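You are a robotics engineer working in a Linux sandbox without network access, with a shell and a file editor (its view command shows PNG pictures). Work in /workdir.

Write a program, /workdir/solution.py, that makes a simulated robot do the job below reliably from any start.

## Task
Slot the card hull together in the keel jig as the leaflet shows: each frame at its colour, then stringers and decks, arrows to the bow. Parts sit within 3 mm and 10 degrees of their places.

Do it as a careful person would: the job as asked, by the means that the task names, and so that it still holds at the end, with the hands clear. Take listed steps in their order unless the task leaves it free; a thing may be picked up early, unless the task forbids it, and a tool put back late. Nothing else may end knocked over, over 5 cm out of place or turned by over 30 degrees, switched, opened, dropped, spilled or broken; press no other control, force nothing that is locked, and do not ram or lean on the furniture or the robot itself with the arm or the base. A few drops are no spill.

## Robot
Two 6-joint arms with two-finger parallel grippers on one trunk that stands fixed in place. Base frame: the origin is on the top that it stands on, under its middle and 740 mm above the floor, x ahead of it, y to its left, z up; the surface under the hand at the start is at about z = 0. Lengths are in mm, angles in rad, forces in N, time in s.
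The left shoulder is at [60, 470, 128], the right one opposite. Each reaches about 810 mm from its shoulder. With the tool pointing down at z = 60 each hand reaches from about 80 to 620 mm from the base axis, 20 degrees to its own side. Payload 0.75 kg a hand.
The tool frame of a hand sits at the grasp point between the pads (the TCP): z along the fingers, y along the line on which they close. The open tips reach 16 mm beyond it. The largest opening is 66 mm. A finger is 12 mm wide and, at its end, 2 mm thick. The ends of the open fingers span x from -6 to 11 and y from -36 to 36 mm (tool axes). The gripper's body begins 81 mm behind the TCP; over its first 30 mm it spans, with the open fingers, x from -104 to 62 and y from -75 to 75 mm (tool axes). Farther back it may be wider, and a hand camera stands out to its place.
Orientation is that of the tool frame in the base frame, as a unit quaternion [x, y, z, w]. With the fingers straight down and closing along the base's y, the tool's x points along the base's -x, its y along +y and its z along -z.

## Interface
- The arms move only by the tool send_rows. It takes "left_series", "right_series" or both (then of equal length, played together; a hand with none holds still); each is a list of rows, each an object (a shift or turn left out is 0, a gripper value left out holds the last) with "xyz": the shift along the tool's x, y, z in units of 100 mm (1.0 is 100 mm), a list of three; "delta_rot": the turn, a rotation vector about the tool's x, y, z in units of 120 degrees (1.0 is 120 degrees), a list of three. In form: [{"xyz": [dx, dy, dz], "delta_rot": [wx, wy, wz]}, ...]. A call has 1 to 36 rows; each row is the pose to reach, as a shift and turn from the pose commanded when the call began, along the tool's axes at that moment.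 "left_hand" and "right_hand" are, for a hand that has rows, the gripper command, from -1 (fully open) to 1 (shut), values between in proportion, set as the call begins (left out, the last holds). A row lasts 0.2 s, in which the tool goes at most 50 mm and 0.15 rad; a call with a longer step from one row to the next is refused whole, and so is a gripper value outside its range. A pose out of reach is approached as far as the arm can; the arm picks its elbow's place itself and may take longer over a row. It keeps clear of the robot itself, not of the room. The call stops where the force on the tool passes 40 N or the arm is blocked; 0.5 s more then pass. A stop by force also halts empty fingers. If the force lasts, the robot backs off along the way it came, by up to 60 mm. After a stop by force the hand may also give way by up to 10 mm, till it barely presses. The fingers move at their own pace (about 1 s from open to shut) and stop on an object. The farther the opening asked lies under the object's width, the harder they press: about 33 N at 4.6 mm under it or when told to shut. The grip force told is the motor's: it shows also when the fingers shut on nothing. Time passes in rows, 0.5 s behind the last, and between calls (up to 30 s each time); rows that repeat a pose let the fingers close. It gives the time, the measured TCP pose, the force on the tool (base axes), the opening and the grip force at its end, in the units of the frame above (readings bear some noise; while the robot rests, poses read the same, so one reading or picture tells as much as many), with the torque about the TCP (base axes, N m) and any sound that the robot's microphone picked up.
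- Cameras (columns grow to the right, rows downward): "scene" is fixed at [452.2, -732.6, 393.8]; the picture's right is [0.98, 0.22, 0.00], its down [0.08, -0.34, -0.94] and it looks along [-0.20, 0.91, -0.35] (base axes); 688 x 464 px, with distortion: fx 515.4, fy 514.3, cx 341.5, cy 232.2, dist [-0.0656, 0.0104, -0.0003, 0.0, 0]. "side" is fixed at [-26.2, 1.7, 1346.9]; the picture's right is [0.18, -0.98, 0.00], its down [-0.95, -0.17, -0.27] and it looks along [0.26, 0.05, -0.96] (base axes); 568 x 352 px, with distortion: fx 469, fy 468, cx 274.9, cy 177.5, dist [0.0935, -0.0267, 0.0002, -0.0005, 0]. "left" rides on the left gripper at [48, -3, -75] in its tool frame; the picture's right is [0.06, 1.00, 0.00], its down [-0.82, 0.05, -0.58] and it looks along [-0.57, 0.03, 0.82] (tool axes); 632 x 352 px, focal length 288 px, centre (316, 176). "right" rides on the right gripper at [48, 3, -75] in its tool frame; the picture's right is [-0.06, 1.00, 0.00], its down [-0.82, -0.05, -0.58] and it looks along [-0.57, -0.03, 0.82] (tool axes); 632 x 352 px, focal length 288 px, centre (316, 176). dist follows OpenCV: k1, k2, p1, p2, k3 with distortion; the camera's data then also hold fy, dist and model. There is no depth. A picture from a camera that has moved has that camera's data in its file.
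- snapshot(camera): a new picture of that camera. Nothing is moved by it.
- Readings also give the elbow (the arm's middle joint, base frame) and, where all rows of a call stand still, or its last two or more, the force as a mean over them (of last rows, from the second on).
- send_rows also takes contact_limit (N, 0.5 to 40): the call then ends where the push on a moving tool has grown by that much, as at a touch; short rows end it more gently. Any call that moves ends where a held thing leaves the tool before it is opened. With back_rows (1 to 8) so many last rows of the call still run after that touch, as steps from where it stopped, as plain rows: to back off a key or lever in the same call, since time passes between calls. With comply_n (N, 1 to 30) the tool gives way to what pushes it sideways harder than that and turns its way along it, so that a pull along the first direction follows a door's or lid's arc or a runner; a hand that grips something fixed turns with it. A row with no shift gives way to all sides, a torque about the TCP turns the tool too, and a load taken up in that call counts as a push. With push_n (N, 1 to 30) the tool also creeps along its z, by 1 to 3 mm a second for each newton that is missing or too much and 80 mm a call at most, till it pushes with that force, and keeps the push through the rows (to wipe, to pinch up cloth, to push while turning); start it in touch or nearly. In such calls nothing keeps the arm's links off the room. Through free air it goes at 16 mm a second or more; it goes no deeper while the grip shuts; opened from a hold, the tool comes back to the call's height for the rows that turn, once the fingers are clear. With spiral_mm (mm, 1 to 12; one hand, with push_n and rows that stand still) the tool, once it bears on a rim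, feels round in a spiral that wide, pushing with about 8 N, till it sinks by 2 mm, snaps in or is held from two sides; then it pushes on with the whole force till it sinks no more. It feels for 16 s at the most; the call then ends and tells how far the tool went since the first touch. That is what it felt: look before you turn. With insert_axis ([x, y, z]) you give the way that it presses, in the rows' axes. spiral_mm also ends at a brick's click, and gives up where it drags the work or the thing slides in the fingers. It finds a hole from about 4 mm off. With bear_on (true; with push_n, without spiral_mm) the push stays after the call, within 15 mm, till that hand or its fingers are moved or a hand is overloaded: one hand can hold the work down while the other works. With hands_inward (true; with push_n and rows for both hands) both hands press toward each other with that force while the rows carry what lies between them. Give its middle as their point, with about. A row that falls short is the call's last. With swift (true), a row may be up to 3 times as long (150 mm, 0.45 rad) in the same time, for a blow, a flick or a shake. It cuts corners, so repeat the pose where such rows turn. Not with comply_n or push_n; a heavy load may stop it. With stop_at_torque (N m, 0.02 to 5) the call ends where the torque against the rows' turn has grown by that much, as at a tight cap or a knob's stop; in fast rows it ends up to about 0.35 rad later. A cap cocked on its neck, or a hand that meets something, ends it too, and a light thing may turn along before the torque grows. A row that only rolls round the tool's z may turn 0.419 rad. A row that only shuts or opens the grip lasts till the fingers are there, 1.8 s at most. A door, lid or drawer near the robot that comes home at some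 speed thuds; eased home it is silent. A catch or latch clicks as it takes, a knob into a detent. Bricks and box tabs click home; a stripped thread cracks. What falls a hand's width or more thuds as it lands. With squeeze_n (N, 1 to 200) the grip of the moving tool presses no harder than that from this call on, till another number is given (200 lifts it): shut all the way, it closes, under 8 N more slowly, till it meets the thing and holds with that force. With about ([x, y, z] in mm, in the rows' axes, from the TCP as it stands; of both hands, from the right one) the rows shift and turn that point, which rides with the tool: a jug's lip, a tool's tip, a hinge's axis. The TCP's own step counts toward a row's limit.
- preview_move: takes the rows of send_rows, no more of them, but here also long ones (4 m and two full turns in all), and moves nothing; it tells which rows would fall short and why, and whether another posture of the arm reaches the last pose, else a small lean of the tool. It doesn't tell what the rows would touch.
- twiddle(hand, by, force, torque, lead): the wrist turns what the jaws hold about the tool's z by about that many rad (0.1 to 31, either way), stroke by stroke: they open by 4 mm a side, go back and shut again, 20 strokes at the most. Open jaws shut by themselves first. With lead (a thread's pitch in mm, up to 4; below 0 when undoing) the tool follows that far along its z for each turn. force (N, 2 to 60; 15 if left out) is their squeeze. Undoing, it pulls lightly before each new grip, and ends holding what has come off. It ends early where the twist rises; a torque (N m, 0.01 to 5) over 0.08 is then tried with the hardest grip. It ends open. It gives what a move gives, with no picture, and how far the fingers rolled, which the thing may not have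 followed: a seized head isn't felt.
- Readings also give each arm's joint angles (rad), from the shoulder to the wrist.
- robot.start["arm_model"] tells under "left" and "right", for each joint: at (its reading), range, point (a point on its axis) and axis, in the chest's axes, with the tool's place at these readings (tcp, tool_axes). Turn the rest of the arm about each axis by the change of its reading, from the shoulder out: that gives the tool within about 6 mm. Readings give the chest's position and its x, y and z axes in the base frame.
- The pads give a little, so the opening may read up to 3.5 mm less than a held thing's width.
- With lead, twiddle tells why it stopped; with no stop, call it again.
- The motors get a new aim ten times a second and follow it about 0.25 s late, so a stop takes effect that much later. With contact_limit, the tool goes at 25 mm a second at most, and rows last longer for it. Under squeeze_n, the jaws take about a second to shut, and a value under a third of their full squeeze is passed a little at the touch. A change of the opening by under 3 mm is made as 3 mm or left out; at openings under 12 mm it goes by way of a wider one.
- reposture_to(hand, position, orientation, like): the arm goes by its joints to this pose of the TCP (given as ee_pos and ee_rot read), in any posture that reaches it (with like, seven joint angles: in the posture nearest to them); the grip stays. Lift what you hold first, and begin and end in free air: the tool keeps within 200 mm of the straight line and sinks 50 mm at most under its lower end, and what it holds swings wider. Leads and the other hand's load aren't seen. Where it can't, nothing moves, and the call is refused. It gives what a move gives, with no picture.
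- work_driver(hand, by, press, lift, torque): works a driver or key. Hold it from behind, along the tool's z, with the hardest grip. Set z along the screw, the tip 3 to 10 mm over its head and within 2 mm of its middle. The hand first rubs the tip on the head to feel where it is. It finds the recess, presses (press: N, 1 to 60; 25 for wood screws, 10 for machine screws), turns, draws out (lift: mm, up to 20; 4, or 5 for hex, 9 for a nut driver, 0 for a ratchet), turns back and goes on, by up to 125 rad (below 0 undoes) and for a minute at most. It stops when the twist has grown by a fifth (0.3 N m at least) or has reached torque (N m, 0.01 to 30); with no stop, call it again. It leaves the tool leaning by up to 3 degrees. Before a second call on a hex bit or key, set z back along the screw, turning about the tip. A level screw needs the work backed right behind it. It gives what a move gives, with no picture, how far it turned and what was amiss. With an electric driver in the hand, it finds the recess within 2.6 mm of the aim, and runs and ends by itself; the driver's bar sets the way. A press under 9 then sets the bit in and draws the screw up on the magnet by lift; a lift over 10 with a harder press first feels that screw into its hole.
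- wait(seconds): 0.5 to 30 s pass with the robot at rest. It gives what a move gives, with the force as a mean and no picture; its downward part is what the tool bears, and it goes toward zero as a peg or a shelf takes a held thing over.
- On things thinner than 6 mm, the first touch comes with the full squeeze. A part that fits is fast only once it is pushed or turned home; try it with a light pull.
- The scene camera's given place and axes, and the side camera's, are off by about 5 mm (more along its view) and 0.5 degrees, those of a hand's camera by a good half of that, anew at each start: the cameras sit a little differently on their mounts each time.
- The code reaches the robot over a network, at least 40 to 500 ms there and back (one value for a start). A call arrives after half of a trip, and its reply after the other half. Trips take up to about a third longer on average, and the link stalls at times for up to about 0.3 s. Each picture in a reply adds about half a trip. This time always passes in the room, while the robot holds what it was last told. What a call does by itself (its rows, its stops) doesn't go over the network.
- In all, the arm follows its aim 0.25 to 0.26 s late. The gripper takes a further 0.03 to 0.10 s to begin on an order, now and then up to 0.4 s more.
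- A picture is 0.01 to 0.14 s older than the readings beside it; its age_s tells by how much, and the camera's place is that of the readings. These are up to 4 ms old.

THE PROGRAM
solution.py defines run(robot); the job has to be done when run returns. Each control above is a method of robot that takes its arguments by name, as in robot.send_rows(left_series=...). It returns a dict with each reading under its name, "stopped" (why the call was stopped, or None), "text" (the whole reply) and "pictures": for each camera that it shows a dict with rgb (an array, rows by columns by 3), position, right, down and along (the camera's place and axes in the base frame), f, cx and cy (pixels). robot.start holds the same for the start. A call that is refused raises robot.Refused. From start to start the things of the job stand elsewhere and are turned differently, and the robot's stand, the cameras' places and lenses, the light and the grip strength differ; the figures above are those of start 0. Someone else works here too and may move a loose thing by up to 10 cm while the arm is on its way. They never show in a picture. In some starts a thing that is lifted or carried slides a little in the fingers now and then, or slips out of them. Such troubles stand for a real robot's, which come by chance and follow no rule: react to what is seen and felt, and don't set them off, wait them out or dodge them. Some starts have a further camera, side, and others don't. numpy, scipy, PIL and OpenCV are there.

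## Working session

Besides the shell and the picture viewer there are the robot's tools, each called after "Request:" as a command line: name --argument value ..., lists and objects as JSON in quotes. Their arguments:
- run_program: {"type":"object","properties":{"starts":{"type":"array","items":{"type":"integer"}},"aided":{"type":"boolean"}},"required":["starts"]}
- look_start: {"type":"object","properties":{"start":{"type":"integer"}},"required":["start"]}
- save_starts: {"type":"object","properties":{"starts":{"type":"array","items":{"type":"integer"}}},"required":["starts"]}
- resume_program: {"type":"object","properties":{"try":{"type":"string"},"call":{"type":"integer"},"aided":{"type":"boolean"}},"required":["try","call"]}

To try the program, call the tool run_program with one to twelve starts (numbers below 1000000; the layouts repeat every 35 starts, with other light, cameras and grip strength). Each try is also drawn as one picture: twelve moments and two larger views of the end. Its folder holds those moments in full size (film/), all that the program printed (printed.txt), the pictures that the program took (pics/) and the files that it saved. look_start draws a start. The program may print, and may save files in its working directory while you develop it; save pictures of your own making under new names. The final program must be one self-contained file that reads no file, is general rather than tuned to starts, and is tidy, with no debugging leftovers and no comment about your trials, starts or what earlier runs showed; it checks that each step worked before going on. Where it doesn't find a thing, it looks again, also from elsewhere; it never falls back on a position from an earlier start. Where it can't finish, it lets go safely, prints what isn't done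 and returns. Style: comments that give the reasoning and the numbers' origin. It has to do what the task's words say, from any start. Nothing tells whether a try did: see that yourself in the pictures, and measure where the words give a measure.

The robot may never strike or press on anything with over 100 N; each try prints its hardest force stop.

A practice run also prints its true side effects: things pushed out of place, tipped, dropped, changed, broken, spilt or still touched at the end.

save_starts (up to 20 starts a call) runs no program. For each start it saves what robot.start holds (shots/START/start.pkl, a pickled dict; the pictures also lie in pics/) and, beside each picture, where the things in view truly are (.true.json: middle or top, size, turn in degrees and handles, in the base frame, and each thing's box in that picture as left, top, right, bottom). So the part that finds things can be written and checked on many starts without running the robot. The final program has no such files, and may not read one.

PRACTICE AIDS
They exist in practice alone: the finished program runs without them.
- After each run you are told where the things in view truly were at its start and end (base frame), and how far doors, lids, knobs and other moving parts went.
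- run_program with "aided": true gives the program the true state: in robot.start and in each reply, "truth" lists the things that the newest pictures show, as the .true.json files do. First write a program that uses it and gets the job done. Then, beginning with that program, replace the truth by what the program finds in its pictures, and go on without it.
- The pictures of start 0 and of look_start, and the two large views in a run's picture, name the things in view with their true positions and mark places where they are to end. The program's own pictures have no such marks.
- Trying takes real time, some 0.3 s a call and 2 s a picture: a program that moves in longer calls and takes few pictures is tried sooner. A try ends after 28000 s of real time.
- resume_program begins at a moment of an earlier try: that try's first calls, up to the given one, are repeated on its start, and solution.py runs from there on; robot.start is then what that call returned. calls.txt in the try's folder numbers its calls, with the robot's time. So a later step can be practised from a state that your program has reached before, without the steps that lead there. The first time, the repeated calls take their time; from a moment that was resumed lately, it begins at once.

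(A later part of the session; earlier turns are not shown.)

```bash
cd /workdir; cat dev/wrap.py mkdev.sh build.sh dev/rep.py dev/t12.py
```

```text
"""Development wrapper: logs, overlays, checkpoints."""
import sys, time, pickle, os, traceback, glob
import numpy as np, cv2
from kin import Log
np.set_printoptions(suppress=True, linewidth=220, precision=1)
import builtins
def print(*a,file=None,flush=False,**k):
    if LOG[0] is None: return builtins.print(*a,**k)
    builtins.print(*a,file=LOG[0],flush=True,**k)
LOG=[None]
def overlay(H,picture,world,viewer,sc=2):
    found=world.measure([(picture,viewer)],world.bodies(),world.covariance,3)
    im=cv2.resize(np.ascontiguousarray(picture.rgb[:,:,::-1]),None,fx=sc,fy=sc,interpolation=cv2.INTER_CUBIC)
    for f in found:
        r,w=H.match(f['offsets'],f['weights'],0.8)
        for p,n,k in zip(f['pixels'],f['normals'],w):
            c=(0,255,0) if k>0.5 else (255,0,255)
            t=np.array([n[1],-n[0]])*1.2; a=((p+t+0.5)*sc-0.5)*16; b=((p-t+0.5)*sc-0.5)*16
            cv2.line(im,tuple(a.astype(int).tolist()),tuple(b.astype(int).tolist()),c,1,cv2.LINE_AA,4)
    return im
def d6(H,a,b):
    d=H.difference(a,b); return np.r_[d[:3],np.degrees(d[3:])]
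def plain(v): return isinstance(v,(np.ndarray,float,int,bool,type(None),str))
def state_of(job):
    w=job.world
    return dict(x=w.x.copy(),cov=w.covariance.copy(),stand=w.stand,
        hands=[{k:v for k,v in vars(h).items() if plain(v) and k!='cache'} for h in job.hands],
        parts=[(dict(anchor=p.anchor,hint=p.hint,rest=p.rest,source=p.source,shelf=p.shelf,across=p.across),p.holder and p.holder.name) for p in job.parts])
def restore(job,s):
    w=job.world; w.x=s['x'].copy(); w.covariance=s['cov'].copy(); w.stand=s['stand']
    for h,d in zip(job.hands,s['hands']): vars(h).update(d); h.cache=None
    for p,(d,hn) in zip(job.parts,s['parts']):
        d={k:v for k,v in d.items() if k!='seat'}; vars(p).update(d); p.holder=next((h for h in job.hands+job.parts if h.name==hn),None)
def instrument(H, save=True):
    S=dict(t=0,n=0,pic=0,deep=0)
    call0=H.Rig.call
    def call(self,control,**k):
        S['job']=self
        r=call0(self,control,**k); S['t']=r['time']; S['n']+=1; S['r']=r
        if r['stopped'] or 'out of reach' in r['text']: print('   !!',control,r['stopped'] or 'out of reach')
        for line in r['text'].split('\n'):
            if 'sound' in line or 'thud' in line or 'click' in line: print('   !!',line[:200])
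        return r
    H.Rig.call=call
    follow0=H.Rig.follow
    def follow(self,hand,path,*a,**k):
        w=self.world; want=w.base()[0]@hand.chain.forward(path[-1]+w.x[hand.zeros])[0]@H.nudge(w.x[hand.wander])
        try: follow0(self,hand,path,*a,**k)
        finally:
            print(f"  {S['t']:6.1f} c{S['n']+S['pic']} {hand.name[0]} {len(path):2} to {want[:3,3]} miss {d6(H,want,hand.tool)} open {hand.opening} grip {S['r'][hand.name+'_grip_force']} F {np.round(S['r'][hand.name+'_force'])}")
    H.Rig.follow=follow
    view0=H.Rig.view
    def view(self,hand):
        S['pic']+=1; S['job']=self; v=view0(self,hand); v[0].no=S['pic']; return v
    H.Rig.view=view
    def tally(w,b): return ' '.join(f"{f['support']:.2f}/{len(f['rows'])}" for f in w.edges if f['body'] is b)
    def where(b):
        d=d6(H,S['job'].seat(b),b.place)
        return f"off {d}" if np.linalg.norm(d[:2])<30 else f"at {b.place[:3,3]} {H.heading(b.place):.1f}"
    def keep(w,views):
        if save:
            os.makedirs('ov',exist_ok=True)
            for p,v in views: cv2.imwrite(f"ov/{getattr(p,'no',0):03}_{getattr(v,'name','fixed')}.jpg",overlay(H,p,w,v),[1,85])
    see0=H.World.see
    def see(self,views,doubtful=(),far=False):
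        before=[v.camera()[0] for p,v in views]; B=[(b,b.own()) for b in doubtful]; t0=time.process_time()
        ok=see0(self,views,doubtful,far)
        msg=f"      see {' '.join(str(getattr(p,'no',0))+getattr(v,'name','fixed')[0] for p,v in views)} {'' if ok else 'FAILED '}{tally(self,self.bench)} {time.process_time()-t0:.1f}s"
        for (p,v),c in zip(views,before):
            if hasattr(v,'mount'): d=d6(H,c@H.inv(v.mount),v.tool); msg+=f" ({np.linalg.norm(d[:3]):.1f} {np.linalg.norm(d[3:]):.1f})"
        for b,o in B: msg+=f" | {b.name.split()[0]} {tally(self,b)} by {d6(H,np.eye(4),H.inv(o)@b.own())} {where(b)}" if b is B[-1][0] else f" | hull {d6(H,H.KEEL_SEAT,b.place)[[0,1,2,4]]}"
        print(msg)
        if not S['deep']: keep(self,views)
        return ok
    H.World.see=see
    seek0=H.World.seek
    def seek(self,views,part,guesses,*a,**k):
        if save: S['log'].note('seek',dict(no=[getattr(p,'no',0) for p,v in views],part=part.name,guesses=guesses,a=a,state=state_of(S['job']))) if len(views) else 0
        S['deep']+=1
        try: ok=seek0(self,views,part,guesses,*a,**k)
        finally: S['deep']-=1
        if not ok: print('      SEEK FAILED',part.name)
        elif k.get('enough'): print('      -> ',where(part))
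        keep(self,views); return ok
    H.World.seek=seek
    spot0=H.spot
    def spot(world,picture,viewer,part,rest,*a,**k):
        m,sc=spot0(world,picture,viewer,part,rest,*a,**k)
        print(f"      spot {part.name} {sc:.2f}",*(() if m is None else (m[:3,3],round(H.heading(m))))); return m,sc
    H.Job.build.__globals__['spot']=spot
    arrow0=H.Job.heed_arrow
    def arrow(self,views,part):
        if part in self.decks: print('      arrow',[[None if (c:=H.arrow_contrast(self.world,v,part,y)) is None else round(float(c),2) for y in (0,180)] for v in views])
        r=arrow0(self,views,part)
        if r: print('      TURNED ROUND')
        return r
    H.Job.heed_arrow=arrow
    for name in 'review set_down pick set_in let_go fit_in locate inspect pass_on feel_in recover finish retrieve hand_over lay_down press put_back'.split():
        if hasattr(H.Job,name):
            def mk(f,name):
                def g(self,*a,**k):
                    S['job']=self
                    if name in('fit_in','set_in','recover','locate') and save and S['n']:
                        os.makedirs('ck',exist_ok=True); pickle.dump((state_of(self),dict(S,job=None,log=None,r=None)),open(f"ck/{S['n']+S['pic']}.pkl",'wb'))
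                    print(name.upper(),f"[c{S['n']+S['pic']}]",*[getattr(x,'name','') for x in a],*[f"grasp {H.carry(x,H.TIP)} z {x[:3,2].round(2).tolist()}" for x in a if isinstance(x,np.ndarray) and x.shape==(4,4)],flush=True)
                    return f(self,*a,**k)
                return g
            setattr(H.Job,name,mk(getattr(H.Job,name),name))
    init0=H.Trouble.__init__
    def init(self,*a): print('TROUBLE',*a); init0(self,*a)
    H.Trouble.__init__=init
    return S
def main(H,robot):
    LOG[0]=open('log.txt','w'); S=instrument(H); t0=time.time(); c0=time.process_time(); log=S['log']=Log(robot)
    try:
        if robot.start['time']>0.5:   # resumed: /workdir/dev/resume.txt names the folder and the call
            folder,call=open('/workdir/dev/resume.txt').read().split()[:2]
            now=log.start; log.start=pickle.load(open(f'{folder}/log.pkl','rb'))[2]
            if log.start['time']>0.5: log.start=pickle.load(open(f'{folder}/first.pkl','rb'))
            pickle.dump(log.start,open('first.pkl','wb'))
            st,s=pickle.load(open(f'{folder}/ck/{call}.pkl','rb')); S.update(t=s['t'],n=s['n'],pic=s['pic'])
            def begin(job):
                restore(job,st); S['job']=job
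                for p in job.parts[1:]:
                    if p.holder is None and job.seated(p): p.pass_to(job.keel,H.spread(.2,.4))
                if os.path.exists('/workdir/dev/trial.py'): exec(open('/workdir/dev/trial.py').read(),dict(vars(H),job=job,S=S,robot=log))
            H.Job.begin=begin
        elif os.path.exists('/workdir/dev/trial0.py'):
            job=S['job']=H.Job(log); job.begin(); exec(open('/workdir/dev/trial0.py').read(),dict(vars(H),job=job,S=S,robot=log)); raise SystemExit
        H.run(log)
    except SystemExit: pass
    except Exception: traceback.print_exc(file=sys.stdout); traceback.print_exc(file=LOG[0])
    job=S['job']; B=H.inv(job.world.base()[0])
    for p in job.parts:
        if p.anchor is not None:
            c=p.shape.corners; print('END',p.name,H.carry(B@p.place,(c.min(0)+c.max(0))/2),'off',d6(H,job.seat(p),p.place))
    builtins.print('real',round(time.time()-t0),'cpu',round(time.process_time()-c0),'sim',S['t'])
#!/bin/sh
# solution.py = the program + a logging wrapper (development only)
/workdir/build.sh
{ cat /workdir/dev/hull.py; cat <<'X'


import sys, types; sys.path.insert(0, '/workdir/dev'); import wrap; cv2.setNumThreads(1)
_H = types.SimpleNamespace(**globals())
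def run(robot): wrap.main(_H, robot)
X
} > /workdir/solution.py
#!/bin/sh
cat /workdir/src/[a-z]_*.py > /workdir/dev/hull.py
# replay helpers
import sys; sys.path.insert(0,'/workdir/dev')
import hull as H, wrap, pickle, numpy as np, cv2, os
from hull import *
from kin import load
class Run:
    def __init__(s,folder):
        s.folder=folder; s.L=L=load(folder); s.start=L[0][2]
        if s.start['time']>0.5: s.start=pickle.load(open(folder+'/first.pkl','rb'))
        s.snaps=[r['pictures'][k['camera']] for n,k,r in L if n=='snapshot']; s.names=[k['camera'] for n,k,r in L if n=='snapshot']
        s.seeks=[r for n,k,r in L if n=='note' and k=='seek']
        s.off=0
        if L[0][2]['time']>0.5 and s.seeks:
            k=0
            for n,kk,r in L:
                if n=='snapshot': k+=1
                if n=='note' and kk=='seek': s.off=max(r['no'])-k; break
        class R: start=s.start
        s.job=Job(R)
    def setup(s,seek):
        wrap.restore(s.job,seek['state']); J=s.job
        views=[(Picture(s.snaps[i-1-s.off]),next(h for h in J.hands if h.name==s.names[i-1-s.off])) for i in seek['no']]
        return J,views,next(p for p in J.parts if p.name==seek['part'])
def d6(a,b): return wrap.d6(H,a,b)
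from rep import *
import hull
np.set_printoptions(suppress=True,linewidth=220,precision=1)
cv2.setNumThreads(1)
stress=hull.Stringer.stress
for f in sys.argv[1:]:
    R=Run('../runs/'+f); print(f)
    for s in R.seeks:
        if 'stringer' not in s['part']: continue
        out=[]
        for mode in (0,1):
            hull.Stringer.stress=stress if mode else hull.Body.stress
            J,views,p=R.setup(s)
            also=[J.keel] if len(views)==2 else []
            if also:
                pass
            ok=J.world.seek(views,p,s['guesses'],*s['a'],also=also)
            e=[(f"{f['support']:.2f}",int((abs(f['points'][:,1])>139.5).sum())) for f in J.world.edges if f['body'] is p]
            ref=J.seat(p) if abs(p.place[0,3]-JIG_X)<50 else STRINGER_RESTS[0]
            out.append(f"{'ok' if ok else 'NO'} y {d6(ref,p.place)[1]:5.1f} z {d6(ref,p.place)[2]:5.1f} own {(inv(s['guesses'][0][0])@p.own())[1,3]:5.1f} {e}")
        print(s['no'],s['part'][:4],'hand' if p.hand else '    ',' || '.join(out),flush=True)
```

```bash
cd /workdir; grep -n "stringer" runs/016_start27/log.txt | head -40; awk '/FIT_IN.*far stringer/{f=1} f{print; n++} n>75{exit}' runs/016_start27/log.txt | cut -c1-260
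```

```text
323:FIT_IN [c315] far stringer
325:PICK [c316] left far stringer  grasp [ 0. 42.  8.] z [0.0, -0.34, -0.94]
340:SET_IN [c331] left far stringer
382:TROUBLE the far stringer does not go in
383:RECOVER [c386] far stringer
385:FIT_IN [c387] far stringer
389:SET_IN [c391] left far stringer
420:LET_GO [c431] left far stringer keel
425:FIT_IN [c436] near stringer
426:PICK [c436] left near stringer  grasp [ 0. 84.  8.] z [0.0, -0.34, -0.94]
435:TROUBLE the fingers did not close on the near stringer
436:RECOVER [c444] near stringer
438:FIT_IN [c445] near stringer
439:LOCATE [c445] near stringer
440:INSPECT [c445] near stringer
443:      spot near stringer 0.36 [324.3 -92.4   6. ] -141
449:      SEEK FAILED near stringer
452:      spot near stringer 0.34 [237.8  57.7   6. ] 73
458:      SEEK FAILED near stringer
461:      spot near stringer 0.32 [ 345.2 -101.1    6. ] 104
467:      SEEK FAILED near stringer
470:      spot near stringer 0.28 [156.6 213.3   6. ] 105
476:      SEEK FAILED near stringer
498:      spot near stringer 0.44 [ 161.7 -333.5    6. ] 180
504:      SEEK FAILED near stringer
524:      spot near stringer 0.38 [-187.5   -1.7    6. ] -179
530:      SEEK FAILED near stringer
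549:      spot near stringer 0.46 [-188.1   -3.     6. ] 180
555:      SEEK FAILED near stringer
563:INSPECT [c460] near stringer
567:      spot near stringer 0.19 [-187.   -17.7    6. ] -180
573:      SEEK FAILED near stringer
576:      spot near stringer 0.25 [-186.8   27.7    6. ] 0
582:      SEEK FAILED near stringer
585:      spot near stringer 0.23 [-187.    -6.9    6. ] 0
591:      SEEK FAILED near stringer
594:      spot near stringer 0.34 [221.4 244.4   6. ] -74
600:      SEEK FAILED near stringer
610:      spot near stringer 0.40 [ 153.6 -209.3    6. ] 0
616:      SEEK FAILED near stringer
FIT_IN [c315] far stringer
   450.5 c316 r  6 to [-193.5 -209.2  161.9] miss [ 0.5  0.2 -0.  -0.1  0.  -0.3] open 66.1 grip 0.0 F [ 3. 14.  3.]
PICK [c316] left far stringer  grasp [ 0. 42.  8.] z [0.0, -0.34, -0.94]
   453.4 c317 l 11 to [ 73.6  44.2 115. ] miss [ 0.5  1.5 -1.1  0.1  0.1  0.2] open 66.1 grip 0.1 F [-19.  14.  -6.]
      see 125l 0.73/713 0.1s (0.6 0.1) | far 0.83/79 by [ 0.  0.  0. -0.  0.  0.] at [74.2 -0.1  5.7] 0.1
   455.9 c319 l  6 to [73.6 44.2 54.7] miss [-0.3  1.3 -1.1  0.1  0.5 -0.2] open 21.7 grip 0.1 F [ 3. -2.  6.]
      see 126l 0.76/386 0.1s (0.3 0.1) | far 0.83/91 by [ 0.  -0.1  0.1 -0.1 -0.   0. ] at [74.2 -0.2  5.8] 0.1
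   457.7 c321 l  4 to [73.6 44.1 29.7] miss [-0.6  0.6 -0.4  0.1 -0.  -0.2] open 21.7 grip 0.1 F [ 4. -2.  5.]
      see 127l 0.71/452 0.1s (0.3 0.1)
   459.4 c323 l  2 to [73.6 44.1 29.8] miss [-0.   0.5 -2.   0.3  0.1 -0.3] open 21.7 grip 0.0 F [-16.  13.  -2.]
   461.0 c324 l  2 to [73.6 44.1 29.8] miss [-0.   0.  -1.6  0.1  0.4  0.3] open 21.7 grip 0.0 F [ 13. -11.  -5.]
   462.8 c325 l  6 to [73.6 44.1 28.2] miss [ 0.1  0.2  0.7  0.  -0.  -0.2] open 2.8 grip 30.9 F [-8.  6. -1.]
   464.9 c326 l  5 to [73.7 44.3 53.9] miss [ 1.1  0.4 -0.2  0.2 -0.1 -0.1] open 2.8 grip 31.1 F [ -0.   0. -10.]
   466.9 c327 l  7 to [ 74.8  44.7 125. ] miss [ 0.6 -0.6  0.6 -0.2  0.1 -0. ] open 2.8 grip 31.0 F [-1.  0. -8.]
   469.4 c328 l  9 to [-96.2   6.  121.4] miss [ 1.1  0.8 -0.8 -0.  -0.1 -0. ] open 2.8 grip 30.4 F [ 12. -16.   2.]
   470.3 c329 r  1 to [-193.5 -209.2  161.9] miss [ 0.   0.2  1.   0.2 -0.1  0. ] open 66.1 grip 0.0 F [ -2. -11.  -6.]
      see 128r 129l 0.70/529 0.73/568 0.4s (0.9 0.2) (1.3 0.1) | hull [-0.1  0.6 -0.1 -0.1] | far 0.71/87 0.57/93 by [ 0.5 -1.3 -0.6 -0.2 -0.1  0.7] off [ 0.7  0.7 47.2 -0.1 -0.2  0.6]
SET_IN [c331] left far stringer
   473.6 c332 l  6 to [-96.1   7.3  94.1] miss [-0.2  0.4 -0.1  0.   0.3 -0. ] open 2.8 grip 31.2 F [ 2. -2.  6.]
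      see 130r 131l 0.67/512 0.73/462 0.4s (0.1 0.0) (0.3 0.1) | hull [-0.1  0.6 -0.1 -0. ] | far 0.77/81 0.61/83 by [ 0.1 -0.3  0.3  0.2 -0.1  0.1] off [-0.6  2.4 20.9  0.2  0.3 -0. ]
   475.8 c335 l  2 to [-96.    7.6  93.6] miss [ 0.2 -0.1 -0.3  0.1  0.1  0.1] open 2.8 grip 30.6 F [-5.  9. -0.]
   477.9 c336 l  5 to [-96.    7.6  77.6] miss [-0.1  1.4 -0.5 -0.1 -0.   0.2] open 2.8 grip 31.2 F [ 2. -2.  7.]
   479.1 c337 l  3 to [-96.    7.6  70.6] miss [ 0.4  0.3  1.2 -0.3 -0.3  0.1] open 2.8 grip 31.1 F [ 4. -2.  8.]
      see 132r 133l 0.65/579 0.76/420 0.3s (0.1 0.0) (0.2 0.1) | hull [-0.1  0.7 -0.1  0.5] | far 0.63/52 0.81/95 by [-0.1  0.1 -0.   0.2 -0.1 -0.1] off [ 0.3  2.2 -0.4 -0.2 -1.  -0. ]
   482.4 c340 l  5 to [-95.5   7.6  93.3] miss [-0.2 -0.1  0.4 -0.1 -0.2  0.2] open 2.8 grip 30.7 F [-1. -0. -9.]
      see 134r 135l 0.66/519 0.74/462 0.3s (0.2 0.0) (0.2 0.1) | hull [-0.1  0.7 -0.1 -0.1] | far 0.80/84 0.61/78 by [ 0.1 -0.2 -0.2 -0.1 -0.   0.1] off [ 0.4  1.3 21.3 -0.2  0.4  0.3]
   485.0 c343 l  2 to [-96.1   7.7  93.8] miss [ 1.7 -1.5  1.5 -0.2 -0.1 -0. ] open 2.8 grip 31.1 F [-8. 11. -1.]
   487.1 c344 l  6 to [-96.3   6.6  77.8] miss [-0.6  0.6  0.1 -0.2  0.1  0.2] open 2.8 grip 31.2 F [ 4. -3.  7.]
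   488.3 c345 l  3 to [-96.3   6.6  70.8] miss [-0.2  0.7  1.4 -0.2 -0.4 -0.1] open 2.8 grip 31.2 F [-1.  2.  5.]
      see 136r 137l 0.66/581 0.76/422 0.4s (0.1 0.0) (0.2 0.1) | hull [-0.2  0.7 -0.1 -0.1] | far 0.76/55 0.80/96 by [ 0.  -3.3  0.7  0.6 -0.  -0. ] off [-0.4 -1.8  0.1  0.4 -0.4 -0.2]
   491.5 c348 l  5 to [-96.2  11.2  92.6] miss [-0.5 -0.4  2.3 -0.3 -0.2  0. ] open 2.8 grip 30.8 F [-1.  0. -9.]
      see 138r 139l 0.67/512 0.75/466 0.4s (0.2 0.0) (0.3 0.1) | hull [-0.   0.7 -0.1  0.2] | far 0.57/81 0.61/93 by [-0.   3.  -0.3 -0.3 -0.1 -0. ] off [-1.3  4.3 23.4 -0.5 -0.6 -0.2]
   494.3 c351 l  3 to [-95.8   8.1  93. ] miss [-0.3  0.4  0.3  0.1 -0.1 -0.3] open 2.8 grip 31.2 F [-10.  15.  -2.]
   496.3 c352 l  6 to [-95.7   7.9  77. ] miss [-1.   0.6 -0.7  0.   0.1 -0.2] open 2.8 grip 30.9 F [ 2. -2.  7.]
   497.6 c353 l  3 to [-95.7   7.9  70. ] miss [ 0.1  0.6  2.2 -0.3 -0.2 -0.4] open 2.8 grip 30.9 F [ 2. -3.  9.]
      see 140r 141l 0.66/583 0.75/426 0.4s (0.1 0.0) (0.3 0.1) | hull [-0.1  0.7 -0.1  0.1] | far 0.66/52 0.80/94 by [-0.   0.6 -0.  -0.2 -0.1 -0.1] off [-0.2  2.2  0.  -0.4 -0.1 -0.4]
   500.9 c356 l  5 to [-95.9   7.5  93.2] miss [ 0.1  1.  -0.  -0.1 -0.2 -0.3] open 2.8 grip 30.9 F [  0.  -0. -10.]
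      see 142r 143l 0.66/512 0.74/457 0.4s (0.2 0.1) (0.3 0.1) | hull [-0.2  0.7 -0.1  0. ] | far 0.75/84 0.62/92 by [ 0.1  0.  -0.2 -0.1 -0.1  0. ] off [-0.3  2.6 21.1 -0.1 -0.3 -0.4]
   503.5 c359 l  2 to [-96.    7.5  93.4] miss [-0.8  0.1  0.4  0.  -0.1 -0.1] open 2.8 grip 31.1 F [-8. 13. -1.]
   505.6 c360 l  6 to [-95.9   6.3  77.4] miss [-0.1  0.7 -0.7  0.2  0.  -0.1] open 2.8 grip 31.1 F [ 2. -2.  6.]
   506.8 c361 l  3 to [-95.9   6.3  70.4] miss [ 0.5  0.4  1.3 -0.1 -0.2 -0.2] open 2.8 grip 31.6 F [ 2. -3.  8.]
      see 144r 145l 0.65/568 0.76/426 0.4s (0.1 0.0) (0.3 0.1) | hull [-0.3  0.7 -0.1  0.5] | far 0.78/51 0.81/94 by [ 0.   0.3  0.2  0.1 -0.1 -0. ] off [ 0.1  1.3 -0.3 -0.1 -0.6 -0.1]
   510.3 c364 l  5 to [-95.6   7.3  93. ] miss [-0.3  1.2 -0.   0.1 -0.3 -0.3] open 2.8 grip 31.0 F [-1.  0. -9.]
      see 146r 147l 0.67/510 0.74/464 0.4s (0.2 0.0) (0.2 0.0) | hull [-0.2  0.7 -0.1 -0.1] | far 0.74/82 0.61/83 by [ 0.1 -0.6 -0.4 -0.2 -0.   0.1] off [-0.2  2.4 20.8 -0.1  0.3 -0.2]
   512.8 c367 l  2 to [-96.2   7.8  93.8] miss [-0.4 -0.2  0.4  0.1 -0.1  0.1] open 2.8 grip 31.2 F [-5.  9.  1.]
   514.9 c368 l  6 to [-96.    6.6  77.8] miss [-0.4  1.1 -0.7  0.1  0.1  0.1] open 2.8 grip 31.2 F [ 1. -2.  7.]
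   516.1 c369 l  3 to [-96.    6.6  70.8] miss [ 0.1  0.7  1.2 -0.1 -0.1  0.1] open 2.8 grip 30.6 F [ 2. -1.  9.]
      see 148r 149l 0.66/575 0.75/424 0.5s (0.2 0.0) (0.2 0.1) | hull [-0.3  0.8 -0.   0.3] | far 0.64/52 0.80/94 by [-0.1  0.6  0.2  0.1 -0.1 -0.1] off [ 0.   1.7 -0.5 -0.  -0.5  0.1]
   519.5 c372 l  5 to [-95.8   7.3  93.3] miss [ 0.7  0.3  0.3  0.1 -0.5 -0. ] open 2.8 grip 31.2 F [-1. -0. -9.]
      see 150r 151l 0.67/504 0.74/455 0.4s (0.1 0.0) (0.3 0.1) | hull [-0.2  0.7 -0.  -0.2] | far 0.79/84 0.61/82 by [ 0.1 -0.3 -0.1  0.  -0.   0.1] off [ 0.5  2.1 21.3  0.2 -0.  -0.1]
   522.0 c375 l  2 to [-96.2   7.6  93.6] miss [ 0.7 -2.2  1.8 -0.4 -0.2  0.2] open 2.8 grip 31.2 F [-1.  3.  4.]
   524.1 c376 l  6 to [-96.1   6.4  77.6] miss [-1.3  0.8 -0.9  0.   0.2 -0.3] open 2.8 grip 30.8 F [ 1. -2.  6.]
   525.3 c377 l  3 to [-96.1   6.4  70.6] miss [ 0.5  1.4  1.4 -0.1 -0.2 -0.4] open 2.8 grip 31.4 F [0. 1. 8.]
      see 152r 153l 0.66/572 0.76/420 0.4s (0.3 0.0) (0.3 0.0) | hull [-0.3  0.8 -0.   1. ] | far 0.63/52 0.81/88 by [ 0.   0.3  0.3  0.  -0.1  0. ] off [-0.   2.3 -0.2 -0.  -1.5 -0.3]
   528.5 c380 l  5 to [-95.1   7.3  92.8] miss [-0.1  0.1  0.8  0.  -0.  -0. ] open 2.8 grip 31.3 F [ -1.  -0. -10.]
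      see 154r 155l 0.66/502 0.74/445 0.3s (0.1 0.0) (0.1 0.1) | hull [-0.3  0.7 -0.   0.1] | far 0.78/84 0.60/81 by [-0.1 -0.7 -0.2 -0.3  0.1 -0. ] off [-0.1  1.2 21.3 -0.2  0.9 -0.2]
   532.3 c383 l  6 to [-95.8   6.6  77.6] miss [ 0.   1.5 -1.4  0.3  0.3 -0.2] open 2.8 grip 30.6 F [ 2. -2.  6.]
   533.5 c384 l  3 to [-95.8   6.6  70.6] miss [0.9 1.  1.3 0.  0.  0.1] open 2.8 grip 31.0 F [2. 0. 8.]
      see 156r 157l 0.66/576 0.76/438 0.4s (0.2 0.0) (0.3 0.1) | hull [-0.2  0.7 -0.   1.4] | far 0.63/54 0.80/84 by [ 0.1  0.5 -0.   0.1 -0.1  0. ] off [ 0.2  1.8 -0.5  0.1 -1.3  0.2]
TROUBLE the far stringer does not go in
RECOVER [c386] far stringer
   536.5 c387 l  5 to [-95.    9.1 125. ] miss [ 0.4  0.9 -0.  -0.1 -0.  -0. ] open 2.8 grip 31.0 F [ 0. -1. -9.]
FIT_IN [c387] far stringer
   537.5 c388 l  2 to [-94.6   7.3 121.5] miss [ 0.7  0.4 -0.2  0.1  0.4  0.2] open 2.8 grip 30.4 F [-11.  14.  -4.]
   538.5 c389 r  1 to [-192.8 -209.2  161.5] miss [ 0.6 -0.3 -0.   0.   0.1 -0.1] open 66.1 grip 0.0 F [ 4. 14.  3.]
      see 158r 159l 0.70/543 0.74/565 0.3s (0.3 0.0) (0.3 0.1) | hull [-0.3  0.7 -0.  -0. ] | far 0.61/74 0.58/93 by [-0.  -0.5  0.  -0.2 -0.  -0. ] off [ 1.5  1.4 49.  -0.1  1.7  0.2]
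SET_IN [c391] left far stringer
   541.4 c392 l  6 to [-96.1   7.8  93.6] miss [-0.2  0.9 -1.3  0.3 -0.1 -0. ] open 2.8 grip 31.0 F [ 3. -2.  7.]
      see 160r 161l 0.66/524 0.74/457 0.4s (0.0 0.0) (0.4 0.1) | hull [-0.2  0.7 -0.  -0.2] | far 0.79/80 0.61/82 by [ 0.   0.2 -0.2 -0.1 -0.1  0. ] off [-0.6  3.2 18.8  0.3  0.1 -0.1]
   543.6 c395 l  2 to [-96.2   7.6  93.9] miss [ 0.   0.5 -0.4  0.4  0.2 -0.2] open 2.8 grip 31.2 F [-9. 15. -2.]
   545.4 c396 l  5 to [-96.2   7.6  77.9] miss [-0.6  1.6 -0.9  0.3 -0.1 -0.1] open 2.8 grip 30.7 F [ 2. -2.  7.]
   546.7 c397 l  3 to [-96.2   7.6  70.9] miss [ 0.8  0.7  1.2 -0.2 -0.1 -0.1] open 2.8 grip 30.8 F [ 1. -0.  8.]
      see 162r 163l 0.67/577 0.76/435 0.4s (0.2 0.0) (0.4 0.0) | hull [-0.3  0.6 -0.   0.6] | far 0.63/51 0.80/94 by [ 0.   0.2  0.3  0.1 -0.1  0. ] off [-0.1  2.9 -0.4 -0.  -0.9 -0.1]
   549.9 c400 l  5 to [-95.5   7.4  93.2] miss [-0.2 -0.1  1.4  0.1 -0.3 -0.3] open 2.8 grip 31.1 F [-1.  0. -8.]
      see 164r 165l 0.66/511 0.73/462 0.3s (0.2 0.0) (0.2 0.1) | hull [-0.1  0.5 -0.  -0.2] | far 0.78/84 0.61/91 by [-0.1  0.  -0.7 -0.1  0.1 -0.1] off [-0.2  1.6 21.8 -0.1  0.6 -0.3]
   552.6 c403 l  2 to [-96.1   7.3  94.2] miss [ 0.5  0.1 -1.8 -0.1 -0.   0. ] open 2.8 grip 31.1 F [ 2. -3.  4.]
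```

```bash
cd /workdir; cat dev/truths.py | head -40; cat dev/st.py; cat dev/t9.py
```

```text
import json,numpy as np
def truth(s):
    T={}
    for n in('side','scene','left','right'):
        try: L=json.load(open(f'/workdir/shots/{s}/pics/000_{n}.true.json'))['things']
        except FileNotFoundError: continue
        for t in L: T[t['name']]=t
    return T
if __name__=='__main__':
    for s in range(35):
        T=truth(s); o=np.array(T['black frame']['centre'][:2])
        print(s,o,*[f"{d} {(np.array(T[d+' deck']['centre'][:2])-o).astype(int)} {T[d+' deck']['yaw']:.0f}" if d+' deck' in T else d+' ?' for d in('bow','fore','middle','stern')],sep=' | ')
import sys,re,os,numpy as np
for f in sys.argv[1:]:
    p=f+'/log.txt' if os.path.exists(f+'/log.txt') else f+'/printed.txt'
    held=None; n={}; out=[]; part=None; sup=[]
    for l in open(p):
        if l.startswith('PICK'): held=1; part=' '.join(l.split()[3:5])
        if l.startswith('LET_GO'): held=None
        if l.startswith('SET_IN'): held=2
        m=re.search(r'see (\d+)[lr] \d+[lr].*by \[(.*?)\]',l)
        if m and held:
            v=np.array(m[2].split(),float)
            if held==2: n[part]=n.get(part,0)+.5
            if abs(v[:3]).max()>2.2 or abs(v[3:]).max()>3: out.append(f'{part}@{m[1]}{"*" if held==1 else ""} {v.tolist()}')
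    print(f,{k:int(v) for k,v in n.items() if v>1})
    for o in out: print('     ',o)
# planning only: best elbow per part in the layouts
from hull import *; import pickle,time,sys; from truths import truth
np.set_printoptions(suppress=True,linewidth=220,precision=1)
class R: start=pickle.load(open('../shots/0/start.pkl','rb'))
seen=set()
for s in map(int,sys.argv[1:]):
    T=truth(s); bx,by=T['black frame']['centre'][:2]
    J=Job(R); w=J.world; w.stand=shift(bx,by); print('start',s,'bench',bx,by)
    cols='blue yellow pink red black green purple orange teal'.split()
    J.keel.put(KEEL_REST,SNUG)
    for c,f in zip(FRAMES,J.frames): f.put(RACK_SLOTS[cols.index(c)],SNUG)
    for f,r in zip(J.stringers,STRINGER_RESTS): f.put(r,SNUG)
    for d in J.decks: t=T[d.name]; d.put(shift(t['centre'][0]-bx,t['centre'][1]-by)@turn(z=t['yaw']+90),SNUG)
    for p in J.parts:
        if (bx,by) in seen and p not in J.decks: p.put(KEEL_SEAT@p.seat,SNUG); continue
        out=[]; t0=time.time(); bad=0
        for k in range(4):
            try: h,g,p.shelf=J.choose(p)
            except Trouble: out.append('NONE'); bad=1; break
            goal=J.bound_for(p); tools=list(J.stations(h,(p.place,goal),g)); el=min(h.joints(t)[2] for t in tools); e=ease(h,tools)
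            out.append(f'{h.name[0]} ease {ease(h,tools):.2f} y {carry(g,TIP)[1]:.0f} across {np.abs(g[:3,1]).argmax()} lean {np.degrees(np.arccos(-g[2,2])):.0f} elbow {el:.2f}'+('' if p.shelf is None else f' -> {p.shelf[1,3]:.0f}'))
            bad|=el<0.85 or e<0.3 or p.shelf is not None
            p.put(goal,SNUG)
            if p.shelf is None: break
        if bad: print(f'   {p.name:14}',' | '.join(out),f'{time.time()-t0:.1f}s',flush=True)
    seen.add((bx,by))
```

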